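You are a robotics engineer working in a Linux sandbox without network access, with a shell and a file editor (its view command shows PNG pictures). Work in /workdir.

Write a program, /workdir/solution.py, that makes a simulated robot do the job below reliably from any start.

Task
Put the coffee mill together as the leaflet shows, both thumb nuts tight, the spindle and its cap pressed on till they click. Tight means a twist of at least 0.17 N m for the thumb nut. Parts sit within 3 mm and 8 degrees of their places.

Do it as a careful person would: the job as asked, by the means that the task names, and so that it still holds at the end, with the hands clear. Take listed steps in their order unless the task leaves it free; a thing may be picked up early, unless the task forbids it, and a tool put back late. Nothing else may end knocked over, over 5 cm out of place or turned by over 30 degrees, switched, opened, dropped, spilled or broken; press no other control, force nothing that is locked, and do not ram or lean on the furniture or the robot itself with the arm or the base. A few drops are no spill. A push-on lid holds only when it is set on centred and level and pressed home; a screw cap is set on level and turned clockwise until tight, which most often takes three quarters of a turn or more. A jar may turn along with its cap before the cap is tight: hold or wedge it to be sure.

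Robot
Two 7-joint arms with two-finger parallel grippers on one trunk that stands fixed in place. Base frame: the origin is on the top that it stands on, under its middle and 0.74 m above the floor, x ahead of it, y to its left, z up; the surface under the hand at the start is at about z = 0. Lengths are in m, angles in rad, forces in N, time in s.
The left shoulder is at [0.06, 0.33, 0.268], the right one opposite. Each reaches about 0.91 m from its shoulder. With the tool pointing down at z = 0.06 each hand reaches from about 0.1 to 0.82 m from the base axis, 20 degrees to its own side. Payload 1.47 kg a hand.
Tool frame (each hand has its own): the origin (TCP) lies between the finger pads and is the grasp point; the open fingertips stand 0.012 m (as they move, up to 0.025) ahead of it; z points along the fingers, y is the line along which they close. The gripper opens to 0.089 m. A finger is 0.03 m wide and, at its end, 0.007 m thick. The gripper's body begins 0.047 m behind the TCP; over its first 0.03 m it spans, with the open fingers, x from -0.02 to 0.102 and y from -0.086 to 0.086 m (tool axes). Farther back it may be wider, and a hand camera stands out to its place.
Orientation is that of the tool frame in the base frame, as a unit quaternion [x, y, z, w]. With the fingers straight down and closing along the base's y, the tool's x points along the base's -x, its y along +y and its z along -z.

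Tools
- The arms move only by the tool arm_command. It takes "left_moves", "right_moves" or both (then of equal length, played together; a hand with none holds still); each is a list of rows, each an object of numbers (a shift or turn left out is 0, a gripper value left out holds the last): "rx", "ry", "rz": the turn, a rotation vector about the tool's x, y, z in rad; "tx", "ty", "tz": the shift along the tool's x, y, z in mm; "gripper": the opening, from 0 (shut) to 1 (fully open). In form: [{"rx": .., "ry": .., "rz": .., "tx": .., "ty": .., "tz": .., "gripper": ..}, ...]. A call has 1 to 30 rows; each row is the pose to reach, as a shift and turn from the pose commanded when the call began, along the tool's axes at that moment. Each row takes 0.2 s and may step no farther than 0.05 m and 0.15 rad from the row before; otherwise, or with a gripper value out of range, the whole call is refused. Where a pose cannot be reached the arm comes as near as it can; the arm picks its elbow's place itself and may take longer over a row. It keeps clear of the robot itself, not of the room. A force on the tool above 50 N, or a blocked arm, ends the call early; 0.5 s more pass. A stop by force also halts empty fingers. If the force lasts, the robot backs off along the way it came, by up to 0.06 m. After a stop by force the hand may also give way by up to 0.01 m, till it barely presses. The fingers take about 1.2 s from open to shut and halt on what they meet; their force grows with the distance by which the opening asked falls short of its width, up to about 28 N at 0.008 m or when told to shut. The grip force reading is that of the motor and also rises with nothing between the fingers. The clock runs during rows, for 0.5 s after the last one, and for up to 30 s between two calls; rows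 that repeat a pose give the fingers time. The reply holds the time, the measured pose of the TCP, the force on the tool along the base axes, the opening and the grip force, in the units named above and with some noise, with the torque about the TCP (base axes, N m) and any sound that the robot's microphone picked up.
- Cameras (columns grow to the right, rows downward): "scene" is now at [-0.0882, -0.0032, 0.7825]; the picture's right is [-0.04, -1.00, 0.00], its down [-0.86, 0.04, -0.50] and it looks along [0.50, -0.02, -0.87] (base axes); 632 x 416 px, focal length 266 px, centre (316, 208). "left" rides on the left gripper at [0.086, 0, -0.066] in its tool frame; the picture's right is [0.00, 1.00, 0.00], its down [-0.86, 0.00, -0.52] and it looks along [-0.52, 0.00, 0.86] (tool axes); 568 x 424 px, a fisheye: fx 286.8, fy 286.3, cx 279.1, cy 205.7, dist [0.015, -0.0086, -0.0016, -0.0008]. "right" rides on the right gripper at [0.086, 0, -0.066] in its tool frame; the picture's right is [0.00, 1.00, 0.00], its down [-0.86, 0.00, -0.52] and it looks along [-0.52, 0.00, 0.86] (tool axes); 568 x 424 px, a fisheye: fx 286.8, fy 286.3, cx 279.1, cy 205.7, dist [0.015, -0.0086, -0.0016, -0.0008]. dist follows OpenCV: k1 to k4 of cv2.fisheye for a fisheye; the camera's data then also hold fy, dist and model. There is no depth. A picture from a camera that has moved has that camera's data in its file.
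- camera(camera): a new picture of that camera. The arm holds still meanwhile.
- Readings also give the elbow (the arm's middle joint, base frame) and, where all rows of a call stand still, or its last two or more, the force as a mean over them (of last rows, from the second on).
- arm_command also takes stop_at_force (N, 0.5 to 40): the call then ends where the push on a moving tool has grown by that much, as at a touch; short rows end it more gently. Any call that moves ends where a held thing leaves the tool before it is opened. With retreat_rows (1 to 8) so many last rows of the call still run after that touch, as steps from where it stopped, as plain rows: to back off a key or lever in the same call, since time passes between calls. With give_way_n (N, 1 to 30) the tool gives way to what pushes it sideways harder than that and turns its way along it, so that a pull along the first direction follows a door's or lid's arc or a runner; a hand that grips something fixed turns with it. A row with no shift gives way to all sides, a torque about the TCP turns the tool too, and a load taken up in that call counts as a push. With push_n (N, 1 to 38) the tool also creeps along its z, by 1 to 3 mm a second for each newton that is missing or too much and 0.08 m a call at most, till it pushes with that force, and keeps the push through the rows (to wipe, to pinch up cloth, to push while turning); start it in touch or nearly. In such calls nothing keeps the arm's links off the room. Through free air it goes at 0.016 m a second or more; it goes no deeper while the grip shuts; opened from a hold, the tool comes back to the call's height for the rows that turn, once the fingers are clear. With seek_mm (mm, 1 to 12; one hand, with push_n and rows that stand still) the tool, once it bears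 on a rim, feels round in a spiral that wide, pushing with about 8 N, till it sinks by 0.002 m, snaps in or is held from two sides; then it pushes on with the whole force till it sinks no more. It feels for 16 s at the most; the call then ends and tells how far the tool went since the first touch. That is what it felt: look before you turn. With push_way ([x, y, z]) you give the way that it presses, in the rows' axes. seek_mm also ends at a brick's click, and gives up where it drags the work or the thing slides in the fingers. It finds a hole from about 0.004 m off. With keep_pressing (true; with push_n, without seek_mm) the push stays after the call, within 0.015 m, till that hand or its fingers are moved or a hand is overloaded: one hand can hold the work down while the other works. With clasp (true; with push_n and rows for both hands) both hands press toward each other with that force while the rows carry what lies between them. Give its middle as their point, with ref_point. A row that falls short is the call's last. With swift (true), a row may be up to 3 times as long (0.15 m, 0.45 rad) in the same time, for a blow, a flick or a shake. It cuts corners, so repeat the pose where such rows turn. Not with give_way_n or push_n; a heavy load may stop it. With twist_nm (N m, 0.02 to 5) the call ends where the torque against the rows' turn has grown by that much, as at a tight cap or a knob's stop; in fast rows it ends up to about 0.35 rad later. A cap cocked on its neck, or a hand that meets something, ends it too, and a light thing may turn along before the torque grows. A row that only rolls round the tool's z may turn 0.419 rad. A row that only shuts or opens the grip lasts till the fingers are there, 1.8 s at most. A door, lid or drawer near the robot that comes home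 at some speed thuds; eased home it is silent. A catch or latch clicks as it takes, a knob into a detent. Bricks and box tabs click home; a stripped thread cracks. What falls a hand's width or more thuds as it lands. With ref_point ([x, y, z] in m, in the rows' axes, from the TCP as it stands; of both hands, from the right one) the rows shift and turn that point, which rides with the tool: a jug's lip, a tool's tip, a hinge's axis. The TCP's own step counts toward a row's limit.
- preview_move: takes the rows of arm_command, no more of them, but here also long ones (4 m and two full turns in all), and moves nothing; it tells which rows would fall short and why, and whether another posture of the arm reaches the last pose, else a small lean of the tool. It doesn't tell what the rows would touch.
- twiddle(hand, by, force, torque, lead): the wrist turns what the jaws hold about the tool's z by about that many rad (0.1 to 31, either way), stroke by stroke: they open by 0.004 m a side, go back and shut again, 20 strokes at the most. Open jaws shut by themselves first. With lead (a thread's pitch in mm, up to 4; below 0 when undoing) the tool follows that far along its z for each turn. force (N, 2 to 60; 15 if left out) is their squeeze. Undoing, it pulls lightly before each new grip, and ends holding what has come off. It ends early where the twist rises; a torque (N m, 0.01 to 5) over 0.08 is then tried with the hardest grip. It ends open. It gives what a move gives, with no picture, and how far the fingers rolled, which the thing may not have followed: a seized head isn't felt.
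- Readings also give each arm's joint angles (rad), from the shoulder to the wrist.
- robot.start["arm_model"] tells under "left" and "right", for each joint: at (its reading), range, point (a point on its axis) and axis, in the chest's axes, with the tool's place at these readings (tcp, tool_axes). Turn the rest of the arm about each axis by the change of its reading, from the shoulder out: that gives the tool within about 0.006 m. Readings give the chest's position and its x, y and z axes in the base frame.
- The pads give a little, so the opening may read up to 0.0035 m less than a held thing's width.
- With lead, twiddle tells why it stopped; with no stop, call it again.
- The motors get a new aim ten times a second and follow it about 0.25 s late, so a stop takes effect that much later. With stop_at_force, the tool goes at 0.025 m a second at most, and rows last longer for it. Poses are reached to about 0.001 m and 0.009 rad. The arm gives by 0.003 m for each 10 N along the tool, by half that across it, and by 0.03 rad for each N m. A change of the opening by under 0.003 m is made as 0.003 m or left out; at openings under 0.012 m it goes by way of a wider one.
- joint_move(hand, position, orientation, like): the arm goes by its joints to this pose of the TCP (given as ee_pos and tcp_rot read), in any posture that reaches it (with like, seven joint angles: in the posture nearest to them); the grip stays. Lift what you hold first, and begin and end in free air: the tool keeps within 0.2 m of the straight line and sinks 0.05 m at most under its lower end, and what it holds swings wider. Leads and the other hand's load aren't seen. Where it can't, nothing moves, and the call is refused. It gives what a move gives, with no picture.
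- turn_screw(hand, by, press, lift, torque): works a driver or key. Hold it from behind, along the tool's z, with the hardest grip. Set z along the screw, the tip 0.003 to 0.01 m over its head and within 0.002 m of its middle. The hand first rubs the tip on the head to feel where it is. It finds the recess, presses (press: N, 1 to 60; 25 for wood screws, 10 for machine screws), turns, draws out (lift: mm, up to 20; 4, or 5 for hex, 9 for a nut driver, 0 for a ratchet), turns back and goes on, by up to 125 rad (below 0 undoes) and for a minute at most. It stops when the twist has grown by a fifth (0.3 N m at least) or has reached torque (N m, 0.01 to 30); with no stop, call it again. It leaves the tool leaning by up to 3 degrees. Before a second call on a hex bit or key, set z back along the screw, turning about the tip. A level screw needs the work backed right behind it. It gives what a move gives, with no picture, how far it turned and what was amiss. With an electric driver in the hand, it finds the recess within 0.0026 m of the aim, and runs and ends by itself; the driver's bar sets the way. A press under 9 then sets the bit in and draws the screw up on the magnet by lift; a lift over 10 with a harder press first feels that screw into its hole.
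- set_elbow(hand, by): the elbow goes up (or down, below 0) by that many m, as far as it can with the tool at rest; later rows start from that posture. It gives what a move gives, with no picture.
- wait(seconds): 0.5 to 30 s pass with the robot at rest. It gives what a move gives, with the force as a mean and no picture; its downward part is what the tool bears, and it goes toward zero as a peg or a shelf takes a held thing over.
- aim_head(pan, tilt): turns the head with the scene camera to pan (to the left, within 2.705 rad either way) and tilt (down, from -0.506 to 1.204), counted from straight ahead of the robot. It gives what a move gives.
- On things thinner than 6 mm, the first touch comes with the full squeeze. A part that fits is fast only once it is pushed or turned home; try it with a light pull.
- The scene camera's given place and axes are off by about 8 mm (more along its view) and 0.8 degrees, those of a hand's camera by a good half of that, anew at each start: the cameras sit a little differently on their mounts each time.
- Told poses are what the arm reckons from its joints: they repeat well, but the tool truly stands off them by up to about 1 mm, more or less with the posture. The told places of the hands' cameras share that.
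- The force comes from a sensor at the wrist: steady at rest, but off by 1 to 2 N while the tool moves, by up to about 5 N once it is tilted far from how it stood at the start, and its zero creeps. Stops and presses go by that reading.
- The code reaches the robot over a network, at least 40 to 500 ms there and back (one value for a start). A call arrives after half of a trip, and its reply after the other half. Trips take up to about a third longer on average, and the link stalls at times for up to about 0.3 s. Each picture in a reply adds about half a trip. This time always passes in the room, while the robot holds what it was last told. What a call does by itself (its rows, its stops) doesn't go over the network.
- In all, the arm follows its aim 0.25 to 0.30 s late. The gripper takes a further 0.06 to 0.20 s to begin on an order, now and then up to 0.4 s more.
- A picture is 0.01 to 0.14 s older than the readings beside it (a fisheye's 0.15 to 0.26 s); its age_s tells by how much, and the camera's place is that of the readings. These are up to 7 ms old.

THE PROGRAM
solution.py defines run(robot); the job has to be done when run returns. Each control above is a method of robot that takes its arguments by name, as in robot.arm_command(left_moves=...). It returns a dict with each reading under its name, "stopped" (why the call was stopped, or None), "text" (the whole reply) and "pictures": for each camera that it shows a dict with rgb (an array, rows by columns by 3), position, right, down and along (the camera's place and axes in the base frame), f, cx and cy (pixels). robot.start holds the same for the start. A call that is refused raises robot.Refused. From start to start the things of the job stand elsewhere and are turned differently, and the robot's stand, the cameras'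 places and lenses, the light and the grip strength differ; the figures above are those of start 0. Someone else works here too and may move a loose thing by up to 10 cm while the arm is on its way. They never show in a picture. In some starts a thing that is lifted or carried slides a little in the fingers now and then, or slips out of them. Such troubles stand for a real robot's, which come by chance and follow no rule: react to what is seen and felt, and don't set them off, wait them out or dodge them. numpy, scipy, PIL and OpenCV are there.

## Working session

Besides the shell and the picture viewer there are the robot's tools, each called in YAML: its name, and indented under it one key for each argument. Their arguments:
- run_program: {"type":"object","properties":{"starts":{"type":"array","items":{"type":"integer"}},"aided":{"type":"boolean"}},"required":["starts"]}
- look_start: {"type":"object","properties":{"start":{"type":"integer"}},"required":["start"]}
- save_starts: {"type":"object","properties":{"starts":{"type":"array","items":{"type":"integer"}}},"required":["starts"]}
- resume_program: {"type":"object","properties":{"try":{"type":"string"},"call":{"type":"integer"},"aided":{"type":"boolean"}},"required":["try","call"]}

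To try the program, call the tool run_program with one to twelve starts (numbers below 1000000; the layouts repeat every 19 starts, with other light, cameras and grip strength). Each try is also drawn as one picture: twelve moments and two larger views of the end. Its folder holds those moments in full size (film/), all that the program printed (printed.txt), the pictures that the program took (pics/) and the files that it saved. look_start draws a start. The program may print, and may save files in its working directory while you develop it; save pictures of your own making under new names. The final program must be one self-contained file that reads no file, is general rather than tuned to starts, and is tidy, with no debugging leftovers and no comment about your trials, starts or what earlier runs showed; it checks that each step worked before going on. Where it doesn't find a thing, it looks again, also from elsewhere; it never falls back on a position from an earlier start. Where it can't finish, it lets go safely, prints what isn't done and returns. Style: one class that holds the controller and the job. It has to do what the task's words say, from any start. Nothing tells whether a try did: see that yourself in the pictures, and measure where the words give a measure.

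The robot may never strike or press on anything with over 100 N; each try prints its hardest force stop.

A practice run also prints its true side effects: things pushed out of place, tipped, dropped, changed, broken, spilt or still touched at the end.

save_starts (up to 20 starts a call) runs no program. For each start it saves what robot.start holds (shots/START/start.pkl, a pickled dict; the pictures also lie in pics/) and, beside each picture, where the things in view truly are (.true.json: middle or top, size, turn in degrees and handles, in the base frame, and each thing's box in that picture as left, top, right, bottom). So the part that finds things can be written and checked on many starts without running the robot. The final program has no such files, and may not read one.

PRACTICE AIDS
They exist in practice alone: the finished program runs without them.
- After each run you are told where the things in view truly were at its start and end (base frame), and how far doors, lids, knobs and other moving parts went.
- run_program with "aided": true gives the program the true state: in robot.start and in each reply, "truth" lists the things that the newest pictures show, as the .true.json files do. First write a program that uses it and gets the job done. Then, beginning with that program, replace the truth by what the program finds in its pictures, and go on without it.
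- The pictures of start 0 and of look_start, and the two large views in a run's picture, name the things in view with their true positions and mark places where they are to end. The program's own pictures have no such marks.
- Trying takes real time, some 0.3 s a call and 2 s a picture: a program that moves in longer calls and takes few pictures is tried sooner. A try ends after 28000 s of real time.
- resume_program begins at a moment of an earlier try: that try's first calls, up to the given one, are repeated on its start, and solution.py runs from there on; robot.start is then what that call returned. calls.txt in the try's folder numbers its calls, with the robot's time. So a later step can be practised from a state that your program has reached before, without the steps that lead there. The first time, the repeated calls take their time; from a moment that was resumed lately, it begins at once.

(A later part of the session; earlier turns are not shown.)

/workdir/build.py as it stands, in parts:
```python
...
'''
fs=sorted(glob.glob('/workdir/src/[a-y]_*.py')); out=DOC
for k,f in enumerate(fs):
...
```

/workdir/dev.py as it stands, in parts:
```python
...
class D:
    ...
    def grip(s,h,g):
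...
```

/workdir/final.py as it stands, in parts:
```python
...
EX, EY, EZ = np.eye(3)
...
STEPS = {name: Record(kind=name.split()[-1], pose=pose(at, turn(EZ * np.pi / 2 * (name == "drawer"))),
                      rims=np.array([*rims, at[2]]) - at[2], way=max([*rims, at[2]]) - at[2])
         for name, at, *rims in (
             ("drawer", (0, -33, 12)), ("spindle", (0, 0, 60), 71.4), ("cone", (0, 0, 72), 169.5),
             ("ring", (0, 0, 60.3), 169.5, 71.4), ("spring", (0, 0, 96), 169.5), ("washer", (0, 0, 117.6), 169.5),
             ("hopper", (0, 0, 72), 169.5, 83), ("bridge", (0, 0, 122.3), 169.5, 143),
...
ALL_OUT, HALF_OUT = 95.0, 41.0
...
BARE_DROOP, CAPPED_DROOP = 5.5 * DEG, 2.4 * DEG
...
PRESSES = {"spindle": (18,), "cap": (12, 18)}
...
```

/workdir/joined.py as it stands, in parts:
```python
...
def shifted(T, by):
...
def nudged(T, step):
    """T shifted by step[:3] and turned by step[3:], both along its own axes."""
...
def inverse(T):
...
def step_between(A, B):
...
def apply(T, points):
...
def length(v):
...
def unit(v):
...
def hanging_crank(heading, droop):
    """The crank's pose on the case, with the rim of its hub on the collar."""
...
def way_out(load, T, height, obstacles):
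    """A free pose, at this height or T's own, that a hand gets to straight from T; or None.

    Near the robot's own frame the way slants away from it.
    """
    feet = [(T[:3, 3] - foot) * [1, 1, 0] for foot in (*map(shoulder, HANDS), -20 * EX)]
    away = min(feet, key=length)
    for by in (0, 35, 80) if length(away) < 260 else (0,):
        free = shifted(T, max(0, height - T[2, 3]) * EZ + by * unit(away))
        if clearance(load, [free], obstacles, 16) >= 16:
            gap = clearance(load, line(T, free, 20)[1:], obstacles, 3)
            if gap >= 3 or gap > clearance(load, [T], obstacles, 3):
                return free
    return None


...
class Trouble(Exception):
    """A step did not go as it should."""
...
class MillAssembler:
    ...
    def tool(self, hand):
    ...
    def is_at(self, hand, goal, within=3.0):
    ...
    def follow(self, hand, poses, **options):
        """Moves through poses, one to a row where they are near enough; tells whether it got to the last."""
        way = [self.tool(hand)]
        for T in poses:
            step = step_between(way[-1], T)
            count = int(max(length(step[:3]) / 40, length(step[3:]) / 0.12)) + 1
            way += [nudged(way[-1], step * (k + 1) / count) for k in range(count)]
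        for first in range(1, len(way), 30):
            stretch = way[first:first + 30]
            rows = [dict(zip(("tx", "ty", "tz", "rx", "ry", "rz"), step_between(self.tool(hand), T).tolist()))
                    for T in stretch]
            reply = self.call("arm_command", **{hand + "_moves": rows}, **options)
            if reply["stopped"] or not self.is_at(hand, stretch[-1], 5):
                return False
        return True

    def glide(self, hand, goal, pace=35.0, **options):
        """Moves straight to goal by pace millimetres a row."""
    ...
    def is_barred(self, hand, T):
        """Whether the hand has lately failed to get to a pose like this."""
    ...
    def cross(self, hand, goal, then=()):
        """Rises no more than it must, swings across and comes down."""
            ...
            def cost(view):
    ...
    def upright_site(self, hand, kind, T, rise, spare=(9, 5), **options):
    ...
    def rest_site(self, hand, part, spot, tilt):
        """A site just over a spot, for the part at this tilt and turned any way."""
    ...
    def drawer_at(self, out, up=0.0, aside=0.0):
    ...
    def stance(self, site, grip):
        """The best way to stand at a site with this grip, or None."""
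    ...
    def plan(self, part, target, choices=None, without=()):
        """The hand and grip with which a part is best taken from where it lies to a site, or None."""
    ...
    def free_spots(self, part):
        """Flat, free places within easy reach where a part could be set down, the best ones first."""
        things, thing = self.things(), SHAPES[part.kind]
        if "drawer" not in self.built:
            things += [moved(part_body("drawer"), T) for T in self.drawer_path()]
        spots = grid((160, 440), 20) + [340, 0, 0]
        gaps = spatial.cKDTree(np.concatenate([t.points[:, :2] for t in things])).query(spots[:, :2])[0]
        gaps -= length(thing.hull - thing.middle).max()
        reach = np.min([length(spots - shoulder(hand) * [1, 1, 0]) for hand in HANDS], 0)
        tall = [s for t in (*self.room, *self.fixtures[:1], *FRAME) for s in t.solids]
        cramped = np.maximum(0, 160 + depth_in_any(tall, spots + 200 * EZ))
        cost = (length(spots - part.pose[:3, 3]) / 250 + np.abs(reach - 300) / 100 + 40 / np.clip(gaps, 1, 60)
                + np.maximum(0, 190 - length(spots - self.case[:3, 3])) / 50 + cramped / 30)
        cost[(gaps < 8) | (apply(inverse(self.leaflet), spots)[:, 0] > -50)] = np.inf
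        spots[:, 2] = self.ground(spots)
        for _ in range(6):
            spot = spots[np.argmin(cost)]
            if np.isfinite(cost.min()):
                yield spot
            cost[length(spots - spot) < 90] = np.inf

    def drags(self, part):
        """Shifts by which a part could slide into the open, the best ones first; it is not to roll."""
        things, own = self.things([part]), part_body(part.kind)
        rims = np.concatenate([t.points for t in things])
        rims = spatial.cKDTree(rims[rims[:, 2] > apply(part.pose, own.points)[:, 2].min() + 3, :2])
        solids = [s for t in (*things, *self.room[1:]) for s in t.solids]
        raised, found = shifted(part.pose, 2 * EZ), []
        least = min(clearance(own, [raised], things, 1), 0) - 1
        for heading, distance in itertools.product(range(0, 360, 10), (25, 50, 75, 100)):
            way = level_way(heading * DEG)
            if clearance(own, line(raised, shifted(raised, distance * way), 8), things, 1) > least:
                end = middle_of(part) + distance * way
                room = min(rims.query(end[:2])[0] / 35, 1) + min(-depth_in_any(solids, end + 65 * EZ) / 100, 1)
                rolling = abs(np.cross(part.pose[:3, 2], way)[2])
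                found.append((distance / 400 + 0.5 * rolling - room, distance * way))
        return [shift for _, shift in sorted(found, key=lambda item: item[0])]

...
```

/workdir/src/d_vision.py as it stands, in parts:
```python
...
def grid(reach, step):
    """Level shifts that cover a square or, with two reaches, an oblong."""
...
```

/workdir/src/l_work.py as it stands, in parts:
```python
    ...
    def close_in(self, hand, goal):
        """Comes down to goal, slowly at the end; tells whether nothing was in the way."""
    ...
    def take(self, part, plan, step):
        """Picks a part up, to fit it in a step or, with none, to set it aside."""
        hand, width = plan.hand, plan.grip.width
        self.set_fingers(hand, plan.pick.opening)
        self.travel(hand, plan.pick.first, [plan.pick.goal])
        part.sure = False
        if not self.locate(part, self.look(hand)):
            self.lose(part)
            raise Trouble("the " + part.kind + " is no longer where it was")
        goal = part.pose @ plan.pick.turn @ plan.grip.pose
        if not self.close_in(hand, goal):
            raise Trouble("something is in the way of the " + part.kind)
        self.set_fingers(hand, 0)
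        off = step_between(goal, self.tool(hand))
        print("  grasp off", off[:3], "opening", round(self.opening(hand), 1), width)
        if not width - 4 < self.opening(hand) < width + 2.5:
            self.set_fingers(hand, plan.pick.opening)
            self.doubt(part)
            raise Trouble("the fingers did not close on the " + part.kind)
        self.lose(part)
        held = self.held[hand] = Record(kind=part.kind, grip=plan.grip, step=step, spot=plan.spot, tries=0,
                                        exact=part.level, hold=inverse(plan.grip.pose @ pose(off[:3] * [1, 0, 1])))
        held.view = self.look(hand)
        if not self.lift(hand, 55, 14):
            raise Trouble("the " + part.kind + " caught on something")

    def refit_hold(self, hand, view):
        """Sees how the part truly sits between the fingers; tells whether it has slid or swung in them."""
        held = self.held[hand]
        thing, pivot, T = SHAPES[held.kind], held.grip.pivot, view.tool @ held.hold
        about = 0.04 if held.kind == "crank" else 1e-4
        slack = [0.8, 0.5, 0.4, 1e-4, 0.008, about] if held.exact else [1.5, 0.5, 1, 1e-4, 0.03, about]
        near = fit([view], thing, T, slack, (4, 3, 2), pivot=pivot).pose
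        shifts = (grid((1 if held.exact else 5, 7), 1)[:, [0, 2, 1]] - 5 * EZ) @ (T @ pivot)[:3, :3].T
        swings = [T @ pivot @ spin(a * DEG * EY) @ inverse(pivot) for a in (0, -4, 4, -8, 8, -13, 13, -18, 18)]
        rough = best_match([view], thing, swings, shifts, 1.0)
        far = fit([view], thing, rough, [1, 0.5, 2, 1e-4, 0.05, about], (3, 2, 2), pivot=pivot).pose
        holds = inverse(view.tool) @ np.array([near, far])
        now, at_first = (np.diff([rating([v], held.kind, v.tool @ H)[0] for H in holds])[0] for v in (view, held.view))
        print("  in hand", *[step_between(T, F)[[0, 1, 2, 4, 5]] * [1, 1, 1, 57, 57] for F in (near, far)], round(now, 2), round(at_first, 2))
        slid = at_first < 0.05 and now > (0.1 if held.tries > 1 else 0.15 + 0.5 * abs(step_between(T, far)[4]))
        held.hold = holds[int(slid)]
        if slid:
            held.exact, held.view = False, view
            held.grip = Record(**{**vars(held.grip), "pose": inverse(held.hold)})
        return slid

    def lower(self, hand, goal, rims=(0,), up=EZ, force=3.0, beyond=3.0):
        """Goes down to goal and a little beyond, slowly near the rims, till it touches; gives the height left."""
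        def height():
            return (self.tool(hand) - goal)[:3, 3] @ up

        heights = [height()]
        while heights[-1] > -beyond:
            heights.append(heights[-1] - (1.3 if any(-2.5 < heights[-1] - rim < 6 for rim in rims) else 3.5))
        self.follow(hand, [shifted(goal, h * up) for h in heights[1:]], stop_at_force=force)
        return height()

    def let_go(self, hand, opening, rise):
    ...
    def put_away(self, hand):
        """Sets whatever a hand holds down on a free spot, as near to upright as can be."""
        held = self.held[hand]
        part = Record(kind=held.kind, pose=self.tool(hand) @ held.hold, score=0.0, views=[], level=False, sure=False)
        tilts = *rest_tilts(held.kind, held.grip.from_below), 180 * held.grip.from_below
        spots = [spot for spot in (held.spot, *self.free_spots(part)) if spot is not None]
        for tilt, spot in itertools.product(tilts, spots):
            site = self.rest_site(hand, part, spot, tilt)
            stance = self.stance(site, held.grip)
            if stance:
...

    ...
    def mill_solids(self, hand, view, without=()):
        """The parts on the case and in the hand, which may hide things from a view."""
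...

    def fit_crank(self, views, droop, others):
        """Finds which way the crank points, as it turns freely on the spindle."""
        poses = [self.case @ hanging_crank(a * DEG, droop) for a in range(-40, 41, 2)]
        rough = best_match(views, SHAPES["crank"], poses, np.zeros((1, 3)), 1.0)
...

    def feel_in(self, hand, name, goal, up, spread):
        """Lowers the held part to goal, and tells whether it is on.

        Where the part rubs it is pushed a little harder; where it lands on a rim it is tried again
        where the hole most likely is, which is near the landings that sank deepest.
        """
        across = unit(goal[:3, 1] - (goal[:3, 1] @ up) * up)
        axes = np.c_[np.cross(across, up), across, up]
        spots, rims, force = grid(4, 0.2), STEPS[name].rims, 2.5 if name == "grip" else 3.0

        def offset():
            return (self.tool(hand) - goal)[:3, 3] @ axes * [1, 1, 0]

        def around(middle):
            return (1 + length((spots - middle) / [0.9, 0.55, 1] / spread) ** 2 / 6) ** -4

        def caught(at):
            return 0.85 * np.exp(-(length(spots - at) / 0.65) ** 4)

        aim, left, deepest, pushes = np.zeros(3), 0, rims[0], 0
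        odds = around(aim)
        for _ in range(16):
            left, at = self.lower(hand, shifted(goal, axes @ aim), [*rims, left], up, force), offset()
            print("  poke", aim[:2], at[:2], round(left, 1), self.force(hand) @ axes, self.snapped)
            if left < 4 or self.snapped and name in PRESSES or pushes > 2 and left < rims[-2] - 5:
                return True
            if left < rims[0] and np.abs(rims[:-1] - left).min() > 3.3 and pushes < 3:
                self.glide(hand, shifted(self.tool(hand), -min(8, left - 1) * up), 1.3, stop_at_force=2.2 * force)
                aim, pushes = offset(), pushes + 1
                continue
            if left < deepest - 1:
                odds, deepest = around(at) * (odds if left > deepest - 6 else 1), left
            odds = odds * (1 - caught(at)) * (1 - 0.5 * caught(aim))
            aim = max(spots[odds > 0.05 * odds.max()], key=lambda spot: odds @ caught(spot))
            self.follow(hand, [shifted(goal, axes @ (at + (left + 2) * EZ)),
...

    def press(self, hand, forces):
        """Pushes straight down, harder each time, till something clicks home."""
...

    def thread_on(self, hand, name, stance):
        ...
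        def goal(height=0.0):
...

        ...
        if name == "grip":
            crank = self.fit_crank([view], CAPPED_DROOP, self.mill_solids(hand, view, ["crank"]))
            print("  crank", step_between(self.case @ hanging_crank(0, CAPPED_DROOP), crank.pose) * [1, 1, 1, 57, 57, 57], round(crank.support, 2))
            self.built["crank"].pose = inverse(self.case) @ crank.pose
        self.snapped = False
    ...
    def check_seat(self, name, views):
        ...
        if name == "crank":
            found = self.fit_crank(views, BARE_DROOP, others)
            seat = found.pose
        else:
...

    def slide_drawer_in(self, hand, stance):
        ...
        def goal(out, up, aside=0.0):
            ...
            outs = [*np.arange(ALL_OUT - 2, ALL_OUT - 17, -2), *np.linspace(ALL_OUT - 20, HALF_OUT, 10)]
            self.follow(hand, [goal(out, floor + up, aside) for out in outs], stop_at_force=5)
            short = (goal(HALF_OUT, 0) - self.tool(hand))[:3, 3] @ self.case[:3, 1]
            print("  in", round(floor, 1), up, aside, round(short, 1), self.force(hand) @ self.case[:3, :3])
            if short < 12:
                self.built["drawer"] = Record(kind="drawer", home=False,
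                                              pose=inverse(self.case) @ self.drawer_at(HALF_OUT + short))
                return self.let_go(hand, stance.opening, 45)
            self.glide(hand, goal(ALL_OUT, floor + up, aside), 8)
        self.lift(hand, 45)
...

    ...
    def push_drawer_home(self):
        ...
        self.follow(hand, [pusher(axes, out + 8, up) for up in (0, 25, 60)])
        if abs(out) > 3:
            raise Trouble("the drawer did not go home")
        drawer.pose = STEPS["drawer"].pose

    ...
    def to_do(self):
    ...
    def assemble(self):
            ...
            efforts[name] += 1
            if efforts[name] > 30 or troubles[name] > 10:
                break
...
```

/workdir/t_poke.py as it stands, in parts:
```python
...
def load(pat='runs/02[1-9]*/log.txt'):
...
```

```bash
cd /workdir && cat > ed.py <<'E'
def sub(f,a,b):
    f='/workdir/src/'+f+'.py' if '.' not in f else f
    s=open(f).read(); assert s.count(a)==1,(f,a,s.count(a)); open(f,'w').write(s.replace(a,b))
E
python - <<'E'
from ed import sub
sub('f_space','''    Near the robot's own frame the way slants away from it.
''','''    Where it must, the way slants: away from the robot's own frame if that is near, else toward it.
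''')
sub('f_space','if length(away) < 260 else (0,):','if length(away) < 260 else (0, -35):')
sub('g_motion','''            if reply["stopped"] or not self.is_at(hand, stretch[-1], 5):
''','''            if "out of reach" in reply["text"] and not self.is_at(hand, stretch[-1], 1.8):
                self.barred.append((hand, stretch[-1]))
            if reply["stopped"] or not self.is_at(hand, stretch[-1], 5):
''')
sub('k_handle','''        spots = grid((160, 440), 20) + [340, 0, 0]
''','''        spots = apply(self.table, grid((320, 520), 20))
''')
sub('k_handle','''        cost[(gaps < 8) | (apply(inverse(self.leaflet), spots)[:, 0] > -50)] = np.inf
''','''        x, y, _ = apply(inverse(self.leaflet), spots).T
        cost[(gaps < 8) | (spots[:, 0] < 120) | (x > -50) & (np.abs(y) < 280)] = np.inf
''')
sub('l_work','''        if not self.close_in(hand, goal):
            raise Trouble("something is in the way of the " + part.kind)
''','''        if not self.close_in(hand, goal):
            self.barred.append((hand, goal))
            raise Trouble("something is in the way of the " + part.kind)
''')
sub('l_work','''        held = self.held[hand] = Record(kind=part.kind, grip=plan.grip, step=step, spot=plan.spot, tries=0,
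                                        exact=part.level, hold=inverse(plan.grip.pose @ pose(off[:3] * [1, 0, 1])))
''','''        held = self.held[hand] = Record(
            kind=part.kind, grip=plan.grip, hold=inverse(plan.grip.pose @ pose(off[:3] * [1, 0, 1])),
            exact=part.level, origin=part.pose @ plan.pick.turn, step=step, spot=plan.spot, tries=0)
''')
sub('l_work','''        held.hold = holds[int(slid)]
        if slid:
            held.exact, held.view = False, view
            held.grip = Record(**{**vars(held.grip), "pose": inverse(held.hold)})
        return slid
''','''        if slid:
            held.hold, held.exact, held.view = holds[1], False, view
            held.grip = Record(**{**vars(held.grip), "pose": inverse(held.hold)})
        else:
            step = step_between(held.hold, holds[0])
            trust = np.clip(length(step[:3]) / 2 - 0.3, 0.25, 1) if held.exact else 1
            held.hold = nudged(held.hold, trust * step)
        return slid
''')
sub('l_work','''    def lower(self, hand, goal, rims=(0,), up=EZ, force=3.0, beyond=3.0):''','''    def lower(self, hand, goal, rims=(0,), up=EZ, force=3.0, beyond=3.0, pace=1.3):''')
sub('l_work','''(1.3 if any(-2.5 < heights[-1] - rim < 6 for rim in rims) else 3.5))''','''(pace if any(-3.5 < heights[-1] - rim < 6 for rim in rims) else 3.5))''')
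sub('l_work','''        """Sets whatever a hand holds down on a free spot, as near to upright as can be."""''','''        """Sets whatever a hand holds down on a free spot, as near to upright as can be, or else where it was."""''')
sub('l_work','''        for tilt, spot in itertools.product(tilts, spots):
            site = self.rest_site(hand, part, spot, tilt)
            stance''','''        sites = [self.rest_site(hand, part, spot, tilt) for tilt, spot in itertools.product(tilts, spots)]
        sites.append(self.upright_site(hand, held.kind, shifted(held.origin, 3 * EZ), 45, (12, 6), turns=[np.eye(4)]))
        for site in sites:
            stance''')
s=open('src/l_work.py').read()
a=s.index('    def feel_in('); b=s.index('    def press(')
s=s[:a]+'''    def feel_in(self, hand, name, goal, up, spread):
        """Lowers the held part to goal, and tells whether it is on.

        Where the part rubs it is pushed a little harder; where it lands on a rim it is tried again
        where the hole most likely is. The grip goes gently, since the crank levers on the cap.
        """
        across = unit(goal[:3, 1] - (goal[:3, 1] @ up) * up)
        axes = np.c_[np.cross(across, up), across, up]
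        rims, (force, pace) = STEPS[name].rims, (2.5, 0.8) if name == "grip" else (3.0, 1.3)

        def place():
            return (self.tool(hand) - goal)[:3, 3] @ axes

        aim, landings, left, pushes, undone = np.zeros(3), [], 0, 0, self.to_do()
        for _ in range(16):
            left = self.lower(hand, shifted(goal, axes @ aim), [*rims, left], up, force, pace=pace)
            print("  poke", aim[:2], place()[:2], round(left, 1), self.force(hand) @ axes, self.snapped)
            if left < 4 or self.snapped and name in PRESSES:
                return True
            if self.to_do() != undone or self.is_barred(hand, goal):
                break
            if pushes > 2 and left < rims[-2] - 7:
                return True
            if left < rims[0] and np.abs(rims[:-1] - left).min() > 3.6 and pushes < 3:
                self.glide(hand, shifted(self.tool(hand), -min(8, left - 1) * up), pace, stop_at_force=2.2 * force)
                aim, pushes = place() * [1, 1, 0], pushes + 1
                continue
            landings = [(a, p) for a, p in landings if abs(p[2] - left) < 4.5] + [(aim, place())]
            aim = likely_hole(*map(np.array, zip(*landings)), spread)
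            self.follow(hand, [shifted(goal, axes @ (place() + 2 * EZ)),
                               shifted(goal, axes @ (aim + (left + 4) * EZ))], stop_at_force=5)
        return False

'''+s[b:]
open('src/l_work.py','w').write(s)
open('src/f_zgrips.py','a').write('''

def likely_hole(aims, landings, spread):
    """Where to try next, after a part aimed at some points has landed on a rim at others.

    The hole is near the first aim but under none of the landings, and since rims are rounded a part
    sinks the deeper the nearer to the hole it lands.
    """
    spots = grid(4, 0.2) + aims[0]

    def caught(at):
        return 0.85 * np.exp(-(length((spots - at)[:, :2]) / 0.65) ** 4)

    odds = (1 + length((spots - aims[0]) / [0.9, 0.55, 1] / spread) ** 2 / 6) ** -4
    for aim, at in zip(aims, landings):
        odds *= (1 - caught(at)) * (1 - 0.5 * caught(aim))
    heights = landings[:, 2]
    misses = heights - 0.65 * np.minimum(length((spots[:, None] - landings)[..., :2]), 3)
    odds *= 0.2 + np.exp(len(heights) * (heights.var() - misses.var(1)) / (2 * 0.38 ** 2))
    return max(spots[odds >= 0.05 * odds.max()], key=lambda spot: odds @ caught(spot))
''')
sub('l_work','''            crank = self.fit_crank([view], CAPPED_DROOP, self.mill_solids(hand, view, ["crank"]))
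            print("  crank", step_between(self.case @ hanging_crank(0, CAPPED_DROOP), crank.pose) * [1, 1, 1, 57, 57, 57], round(crank.support, 2))
''','''            crank = self.fit_crank([view], self.mill_solids(hand, view, ["crank"]))
            print("  crank", step_between(self.case @ hanging_crank(0, CAPPED_DROOP), crank.pose) * [1, 1, 1, 57, 57, 57], round(crank.support, 2))
''')
sub('l_work','''    def fit_crank(self, views, droop, others):
        """Finds which way the crank points, as it turns freely on the spindle."""
''','''    def fit_crank(self, views, others):
        """Finds which way the crank points, as it turns freely on the spindle."""
        droop = BARE_DROOP if "cap" in self.to_do() else CAPPED_DROOP
''')
sub('l_work','self.fit_crank(views, BARE_DROOP, others)','self.fit_crank(views, others)')
sub('l_work','''        if abs(out) > 3:
''','''        if not -6.5 < out < 3:
''')
sub('l_work','''            self.follow(hand, [goal(out, floor + up, aside) for out in outs], stop_at_force=5)
            short = (goal(HALF_OUT, 0) - self.tool(hand))[:3, 3] @ self.case[:3, 1]
            print("  in", round(floor, 1), up, aside, round(short, 1), self.force(hand) @ self.case[:3, :3])
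            if short < 12:
                self.built["drawer"] = Record(kind="drawer", home=False,
                                              pose=inverse(self.case) @ self.drawer_at(HALF_OUT + short))
                return self.let_go(hand, stance.opening, 45)
''','''            out = ALL_OUT
            for force in (5, 8, 10):
                self.follow(hand, [goal(o, floor + up, aside) for o in outs if o < out], stop_at_force=force)
                out = (goal(0, 0) - self.tool(hand))[:3, 3] @ self.case[:3, 1]
                print("  in", round(floor, 1), up, aside, round(out - HALF_OUT, 1), self.force(hand) @ self.case[:3, :3])
                if out < HALF_OUT + 12:
                    self.built["drawer"] = Record(kind="drawer", home=False,
                                                  pose=inverse(self.case) @ self.drawer_at(out))
                    return self.let_go(hand, stance.opening, 45)
                if out > ALL_OUT - 16:
                    break
''')
sub('l_work','if efforts[name] > 30 or troubles[name] > 10:','if efforts[name] > 50 or troubles[name] > 15:')
sub('k_handle','''                rolling = abs(np.cross(part.pose[:3, 2], way)[2])
                found.append((distance / 400 + 0.5 * rolling - room, distance * way))''','''                rolling, upsetting = abs(np.cross(part.pose[:3, 2], way)[2]), part.pose[:3, 2] @ way
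                found.append((distance / 400 + 0.5 * rolling + 0.1 * upsetting - room, distance * way))''')
E
sed -n '/def work_on/,/def assemble/p' src/l_work.py; python build.py; python - <<'E'
from devrun import *
S=pickle.load(open('runs/025_start33/shots.pkl','rb')); print({k:v for k,v in S[22]['now'].items()})
E
```

```text
    def work_on(self, name):
        holder = next((hand for hand in HANDS if self.held[hand]), None)
        if self.unseen:
            self.survey()
        elif self.case_in_doubt:
            self.find_case_again()
        elif holder:
            self.deliver(holder)
        elif name in self.built:
            self.drive_home(name)
        else:
            self.advance(name)

    def assemble(self):
2228 lines; prints: 2
{'stopped': None, 'time_s': 237.6, 'left_ee_pos': [0.2117, 0.3382, 0.0872], 'left_tcp_rot': [0.616, 0.638, 0.386, -0.253], 'left_ft_force': [-0.2, 0.6, 0.5], 'left_mean force': [-0.31, 0.46, 0.41], 'left_moment': [-0.1, -0.03, -0.02], 'left_opening': 0.0699, 'left_gripper_force': 0.1, 'left_joint angles': [0.37, -0.421, 0.7, 3.04, -0.421, 1.182, 2.848], 'left_elbow': [-0.0301, 0.3282, 0.5521], 'right_ee_pos': [0.3106, -0.3246, 0.46], 'right_tcp_rot': [0.708, 0.706, -0.001, -0.001], 'right_ft_force': [-0.4, 0.2, 0.0], 'right_mean force': [-0.27, 0.28, 0.03], 'right_moment': [-0.05, -0.07, -0.01], 'right_opening': 0.0888, 'right_gripper_force': 0.1, 'right_joint angles': [0.017, -0.634, 0.002, 1.916, 0.002, 1.861, -1.55], 'right_elbow': [-0.0711, -0.332, 0.5348], 'chest position': [-0.0002, -0.0001, 0.268], 'chest axes': [[1.0, 0.0, 0.0], [0.0, 1.0, 0.0], [0.0, 0.0, 1.0]], 'head pan, tilt': [0.0, 1.079]}
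```

```bash
cd /workdir && ls && wc -l src/* final.py
```

```text
__pycache__
build.py
camlib.py
dev.py
dev_full.py
devrun.py
dimfit.py
ed.py
final.py
gfit.py
joined.py
layouts.pkl
lg.sh
lib.py
mklay.py
pics
runs
shots
solution.py
src
src_bak1
src_bak2
src_bak3
start0
sv.py
t_a.py
t_b2.py
t_bias.py
t_bias2.py
t_board.py
t_c.py
t_cal.py
t_cal2.py
t_case.py
t_col.py
t_cov.py
t_crank.py
t_det.py
t_dims.py
t_dims2.py
t_end.py
t_flip.py
t_flip2.py
t_flip3.py
t_grip.py
t_h.py
t_h2.py
t_h3.py
t_ik.py
t_keep.py
t_l2.py
t_leaf.py
t_ly.py
t_map.py
t_mast.py
t_mem.py
t_oa.py
t_open.py
t_p.py
t_park.py
t_plan.py
t_poke.py
t_poke2.py
t_r.py
t_rel.py
t_ring.py
t_scene.py
t_sl.py
t_sp.py
t_st.py
t_st2.py
t_v.py
t_wall.py
t_why.py
t_why2.py
t_x.py
tl.py
v
   100 src/a_head.py
   120 src/b_shapes.py
   108 src/c_parts.py
   164 src/d_vision.py
    64 src/d_zcolour.py
   109 src/e_arm.py
   118 src/f_space.py
    66 src/f_zgrips.py
   313 src/g_motion.py
   123 src/h_find.py
   197 src/i_parts.py
    83 src/j_search.py
   176 src/k_handle.py
   479 src/l_work.py
  2228 final.py
  4448 total
```

```bash
cd /workdir && cat src/a_head.py src/b_shapes.py src/c_parts.py
```

```text
import itertools
import re
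from collections import Counter
from contextlib import suppress
from functools import lru_cache
from types import SimpleNamespace as Record

import cv2
import numpy as np
from scipy import ndimage, optimize, spatial
from scipy.spatial.transform import Rotation

EX, EY, EZ = np.eye(3)
DEG = np.pi / 180


# ---------------------------------------------------------------- rigid motions

def pose(at=(0, 0, 0), axes=None):
    T = np.eye(4)
    T[:3, 3] = at
    if axes is not None:
        T[:3, :3] = axes
    return T


def turn(vector):
    return Rotation.from_rotvec(np.asarray(vector, float)).as_matrix()


def turn_of(R):
    return Rotation.from_matrix(R[:3, :3]).as_rotvec()


def spin(vector):
    return pose(axes=turn(vector))


def shifted(T, by):
    return pose(by) @ T


def nudged(T, step):
    """T shifted by step[:3] and turned by step[3:], both along its own axes."""
    return T @ pose(step[:3], turn(step[3:]))


def inverse(T):
    return pose(-T[:3, :3].T @ T[:3, 3], T[:3, :3].T)


def step_between(A, B):
    D = inverse(A) @ B
    return np.r_[D[:3, 3], turn_of(D)]


def apply(T, points):
    return np.asarray(points, float) @ T[:3, :3].T + T[:3, 3]


def length(v):
    return np.sqrt(np.sum(np.square(v), -1))


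def unit(v):
    v = np.asarray(v, float)
    return v / (length(v)[..., None] + 1e-12)


def level_way(heading):
    return np.array([np.cos(heading), np.sin(heading), 0.0])


def heading_of(v):
    return np.arctan2(v[1], v[0])


def angle_between(a, b):
    return np.arccos(np.clip(unit(a) @ unit(b), -1, 1))


def swing(a, b):
    """The least turn that takes direction a to direction b."""
    axis = np.cross(a, b)
    if length(axis) < 1e-9:
        axis = np.cross(a, EX if abs(unit(a)[0]) < 0.9 else EY)
    return turn(unit(axis) * angle_between(a, b))


def upright(T, height=0.0):
    """The level pose at this height that is most like T."""
    return pose((T[0, 3], T[1, 3], height), turn(EZ * heading_of(T[:3, 0])))


def tool_axes(heading, lean=0.0):
    """Fingers down, the camera's side toward heading; lean tips the wrist toward that side."""
    x = level_way(heading)
    return np.c_[x, np.cross(-EZ, x), -EZ] @ turn(-lean * EY)


# ---------------------------------------------------------------- shapes

def block(x, y, z, stuff):
    low, high = np.array([x, y, z], float).T
    return Record(round=False, frame=pose((low + high) / 2), half=(high - low) / 2, stuff=stuff,
                  holes=[])


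def tube(z, radius, stuff, bore=0.0, frame=np.eye(4)):
    """A cylinder or, with two radii, a cone along the frame's z."""
    radii = np.broadcast_to(np.array(radius, float), 2)
    return Record(round=True, frame=frame @ pose((0, 0, np.mean(z))), radii=radii, stuff=stuff,
                  half=np.array([radii.max(), radii.max(), (z[1] - z[0]) / 2]),
                  holes=[(0.0, bore)] if bore else [])


def drilled(solid, *holes):
    solid.holes = list(holes)
    return solid


def depth_in(solid, points):
    """Roughly the distance of points from a solid's surface, above zero inside."""
    x, y, z = np.moveaxis((points - solid.frame[:3, 3]) @ solid.frame[:3, :3], -1, 0)
    depth = solid.half[2] - np.abs(z)
    if solid.round:
        share = np.clip(z / (2 * solid.half[2]) + 0.5, 0, 1)
        radius = solid.radii[0] + share * (solid.radii[1] - solid.radii[0])
        depth = np.minimum(depth, radius - np.sqrt(x * x + y * y))
    else:
        depth = np.minimum(depth, np.minimum(solid.half[0] - np.abs(x), solid.half[1] - np.abs(y)))
    for at, bore in solid.holes:
        depth = np.minimum(depth, np.sqrt((x - at) ** 2 + y * y) - bore)
    return depth


def depth_in_any(solids, points):
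    return np.max([depth_in(s, points) for s in solids], axis=0)


def placed(solids, T):
    return [Record(**{**vars(s), "frame": T @ s.frame}) for s in solids]


def hidden(solids, points, eye):
    """Which points the solids hide from the eye."""
    ways = unit(eye - points)
    out = np.zeros(len(points), bool)
    for s in solids:
        start = (points - s.frame[:3, 3]) @ s.frame[:3, :3]
        rate = ways @ s.frame[:3, :3] + 1e-9
        a, b = (-s.half - start) / rate, (s.half - start) / rate
        enter = np.maximum(np.minimum(a, b).max(1), 0.6)
        leave = np.minimum(np.maximum(a, b).min(1), length(eye - points))
        k = np.flatnonzero((leave > enter) & ~out)
        if len(k):
            along = enter[k, None] + (leave - enter)[k, None] * np.linspace(0.02, 0.98, 16)
            probes = points[k, None] + along[..., None] * ways[k, None]
            out[k] = (depth_in(s, probes) > 0.12).any(1)
    return out


def creases(solid, gap):
    """Points along a solid's edges, with their tangents."""
    rims = [(at, bore, side) for at, bore in solid.holes for side in (-1, 1)]
    if solid.round:
        rims += [(0, solid.radii[0], -1), (0, solid.radii[1], 1)]
    for at, radius, side in rims:
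        a = np.linspace(0, 2 * np.pi, max(16, int(2 * np.pi * radius / gap)), endpoint=False)
        yield (np.c_[at + radius * np.cos(a), radius * np.sin(a), 0 * a + side * solid.half[2]],
               np.c_[-np.sin(a), np.cos(a), 0 * a])
    if not solid.round:
        for axis, u, v in itertools.product(range(3), (-1, 1), (-1, 1)):
            n = max(1, int(2 * solid.half[axis] / gap))
            points = np.roll(np.c_[(np.arange(n) + 0.5) * 2 / n - 1, [u] * n, [v] * n], axis, 1)
            yield points * solid.half, np.tile(np.eye(3)[axis], (n, 1))


def flanks(solid, eye, gap):
    """Points along the two lines where a round solid's side turns away from the eye."""
    x, y, z = apply(inverse(solid.frame), eye)
    slope = (solid.radii[1] - solid.radii[0]) / (2 * solid.half[2])
    cosine = (solid.radii.mean() + slope * z) / (np.hypot(x, y) + 1e-9)
    n = int(2 * solid.half[2] / gap + 0.5)
    if abs(cosine) < 0.98 and n:
        h = ((np.arange(n) + 0.5) * 2 / n - 1) * solid.half[2]
        for side in (-1, 1):
            out = level_way(np.arctan2(y, x) + side * np.arccos(cosine))
            yield (np.outer(solid.radii.mean() + slope * h, out) + np.outer(h, EZ),
                   np.tile(unit(slope * out + EZ), (n, 1)))


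def gathered(solids, curves):
    found = [(apply(s.frame, p), t @ s.frame[:3, :3].T) for s in solids for p, t in curves(s)]
    if not found:
        return np.zeros((0, 3)), np.zeros((0, 3))
    return np.concatenate([p for p, _ in found]), np.concatenate([t for _, t in found])


def shape(*solids, gap=1.5):
    """A rigid thing made of solids, with the edges where its surface truly bends."""
    points, tangents = gathered(solids, lambda s: creases(s, gap))
    u = unit(np.cross(tangents, [0.31, 0.53, 0.79]))
    v = np.cross(tangents, u)
    a = np.linspace(0, 2 * np.pi, 24, endpoint=False)[:, None, None]
    filled = (depth_in_any(solids, points + 0.25 * (np.cos(a) * u + np.sin(a) * v)) > 0).mean(0)
    keep = (filled < 0.43) | ((filled > 0.62) & (filled < 0.9))
    return Record(solids=solids, gap=gap, points=points[keep], tangents=tangents[keep],
                  round=all(s.round for s in solids),
                  middle=(points.min(0) + points.max(0)) / 2, hull=points)


def outline(thing, eye):
    """The edges of a thing that an eye, given in the thing's frame, can see."""
    side, along = gathered([s for s in thing.solids if s.round], lambda s: flanks(s, eye, thing.gap))
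    points, tangents = np.r_[thing.points, side], np.r_[thing.tangents, along]
    seen = ~hidden(thing.solids, points, eye)
    return points[seen], tangents[seen]


# ---------------------------------------------------------------- the mill and what lies around it

POST = 44.0
BOARD = block((-125, 125), (-110, 110), (0, 8), "blue")
KNOB = pose((0, 0, 17.5)) @ spin(-EY * np.pi / 2)

# The case's x runs from post to post and its drawer opens toward -y. Each part's z points up as it
# is to sit, from its underside.
SHAPES = {
    "case": shape(
        block((-64.7, 64.7), (-64.7, 64.7), (5, 11), "green"),
        block((-52.3, -29.6), (-51.5, 51.5), (11, 53.8), "green"),
        block((29.6, 52.3), (-51.5, 51.5), (11, 53.8), "green"),
        block((-29.6, 29.6), (40, 51.5), (11, 53.8), "green"),
        block((-55.75, 55.75), (-55.75, 55.75), (53.8, 60.2), "green"),
        tube((60.2, 71.4), 30.7, "dark", bore=24.9),
        tube((60.2, 71.4), 8.65, "dark", bore=4.2),
        *[tube((60.2, 142.9), 2.6, "steel", frame=pose((x, 0, 0))) for x in (-POST, POST)], gap=3),
    "drawer": shape(
        block((-19, 67), (-28, 28), (0, 3.5), "wood"),
        block((-19, 67), (-28, -24.7), (3.5, 36.5), "wood"),
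        block((-19, 67), (24.7, 28), (3.5, 36.5), "wood"),
        block((63.7, 67), (-24.7, 24.7), (3.5, 36.5), "wood"),
        block((-19, -15.7), (-24.7, 24.7), (3.5, 36.5), "wood"),
        block((-24, -19), (-29, 29), (0, 38), "brown"),
        tube((24, 32.5), 3.4, "brass", frame=KNOB), tube((32.5, 41.5), 7.3, "brass", frame=KNOB), gap=3),
    "spindle": shape(tube((0, 109.5), 3.8, "steel"), gap=2),
    "cone": shape(tube((0, 14.7), (15, 9.3), "dark", bore=4.6), tube((14.7, 23.8), 9.2, "dark", bore=4.6)),
    "ring": shape(tube((0, 23.8), 23.8, "steel", bore=18.7), gap=2),
    "spring": shape(tube((0, 21.2), 6.9, "steel", bore=4.9)),
    "washer": shape(tube((0, 3.6), 11.8, "brass", bore=4.8)),
    "hopper": shape(tube((0, 14), 30.1, "copper", bore=24.6), tube((14, 50.4), 30.1, "copper", bore=28.3),
                    gap=2.5),
    "bridge": shape(drilled(block((-56.3, 56.3), (-12, 12), (0, 6.8), "green"),
                            (-POST, 3.7), (0, 4.6), (POST, 3.7)), gap=2),
    "nut": shape(tube((0, 4), 6.5, "brass", bore=3.4), tube((4, 14), 12.1, "brass", bore=3.4)),
    "collar": shape(tube((0, 17.6), 14.9, "dark", bore=4.6)),
    "crank": shape(tube((0, 11.8), 9.9, "steel", bore=4.4), block((8, 82.6), (-5, 5), (3, 5.5), "steel"),
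                   tube((5.5, 25), 2.7, "steel", frame=pose((76, 0, 0))), gap=2),
    "cap": shape(tube((0, 10.6), 8.55, "brass", bore=4), tube((10.6, 13.2), 6.5, "brass"),
                 tube((13.2, 16.8), (8.55, 5.5), "brass")),
    "grip": shape(tube((0, 12), (9.5, 8.4), "brown", bore=3.3), tube((12, 23.3), (8.4, 12.25), "brown"),
                  tube((23.3, 30.2), 12.25, "brown"), tube((30.2, 35), (12.25, 7), "brown")),
    "board": shape(BOARD, gap=4),
    "burr board": shape(
        BOARD, tube((8, 33.5), 13, "blue", bore=4.6, frame=pose((80, 80, 0))),
        tube((8, 18), 3.5, "blue", frame=pose((-5, 5, 0))), tube((8, 19.5), 3.5, "blue", frame=pose((-5, -70, 0))),
        tube((8, 16), 7, "blue", frame=pose((-5, -70, 0))), gap=4),
    "crank board": shape(
        BOARD, *[block((x - 2.7, x + 2.7), (y - 15, y + 15), (8, 16), "blue")
                 for x, y in ((-67, 80), (-23, 80), (-84, -70), (-22, -70))],
        tube((8, 20), 2.4, "blue", frame=pose((85, -69, 0))), gap=4),
    "table": shape(block((-403, 403), (-603, 603), (-1, 0), "wood"), gap=20),
    "leaflet": shape(*placed([block((0, 1), (-210, 210), (0, 302), "paper")], spin(EY * 29.3 * DEG)), gap=10),
}

# The parts that come on a stand of their own, with their places on each board.
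STANDS = {"burr board": {"spindle": (80, 80, 8), "spring": (-5, 5, 8), "washer": (-5, -70, 16)},
          "crank board": {"bridge": (-45, 80, 16)}}

# The leaflet's steps in order: where each part is to sit on the case, and the heights of its underside
# at which it has to pass a rim on its way down.
STEPS = {name: Record(kind=name.split()[-1], pose=pose(at, turn(EZ * np.pi / 2 * (name == "drawer"))),
                      rims=np.array([*rims, at[2]]) - at[2], way=max([*rims, at[2]]) - at[2])
         for name, at, *rims in (
             ("drawer", (0, -33, 12)), ("spindle", (0, 0, 60), 71.4), ("cone", (0, 0, 72), 169.5),
             ("ring", (0, 0, 60.3), 169.5, 71.4), ("spring", (0, 0, 96), 169.5), ("washer", (0, 0, 117.6), 169.5),
             ("hopper", (0, 0, 72), 169.5, 83), ("bridge", (0, 0, 122.3), 169.5, 143),
             ("first nut", (-POST, 0, 135.2), 143), ("second nut", (POST, 0, 135.2), 143),
             ("collar", (0, 0, 129.4), 169.5), ("crank", (0, 0, 147.3), 169.5), ("cap", (0, 0, 160.3), 169.5),
             ("grip", (76, 0, 152.8), 172.3))}
HOVER = 19.0

# How far the drawer stands out when it is set on the case's ledge, and when it is let go.
ALL_OUT, HALF_OUT = 95.0, 41.0
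GRIP_SEAT = inverse(STEPS["crank"].pose) @ STEPS["grip"].pose
HUB = pose(5.9 * EZ)

# The crank's hub has play on the spindle, so its arm hangs by these angles: bare, and under the cap.
BARE_DROOP, CAPPED_DROOP = 5.5 * DEG, 2.4 * DEG

# The posts' pitch, the height of a thumb nut that is down on the bridge, and the twist to tighten it to.
PITCH, NUT_DOWN, TIGHT = 1.0, 129.2, 0.25

# The parts that click home, with the forces to try on them while they are in the fingers.
PRESSES = {"spindle": (18,), "cap": (12, 18)}

# Where each part is held: its width between the fingers, and the heights that have this width.
WAISTS = {"drawer": (56.3, 8, 36), "spindle": (8, 52, 100), "cone": (18.4, 18, 23.8), "ring": (47.6, 0, 23.8),
          "spring": (14, 0, 22), "washer": (23.6, 0, 3.6), "hopper": (60.2, 0, 50), "bridge": (24, 0, 6.8),
          "nut": (24.2, 4, 14), "collar": (29.8, 0, 17.6), "crank": (19.8, 0, 11.8), "cap": (17.1, 0, 13),
          "grip": (24.5, 22, 31)}
CONE_FOOT = 29.5, 0, 5.5


def middle_of(part):
    return apply(part.pose, SHAPES[part.kind].middle)


def hanging_crank(heading, droop):
    """The crank's pose on the case, with the rim of its hub on the collar."""
    return STEPS["crank"].pose @ pose(9.9 * droop * EZ) @ HUB @ spin(heading * EZ) @ spin(droop * EY) @ inverse(HUB)


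def odd_tilts(kind):
    """The tilts besides upright at which a part may be found."""
    return {"drawer": (10, -10), "crank": (180, 90, -90), "bridge": (90,), "spindle": (90,), "spring": (30, 90),
            "washer": (20,), "hopper": (12, 90, 180), "ring": (18, 90)}.get(kind, (24, 48, 90, 180))
```

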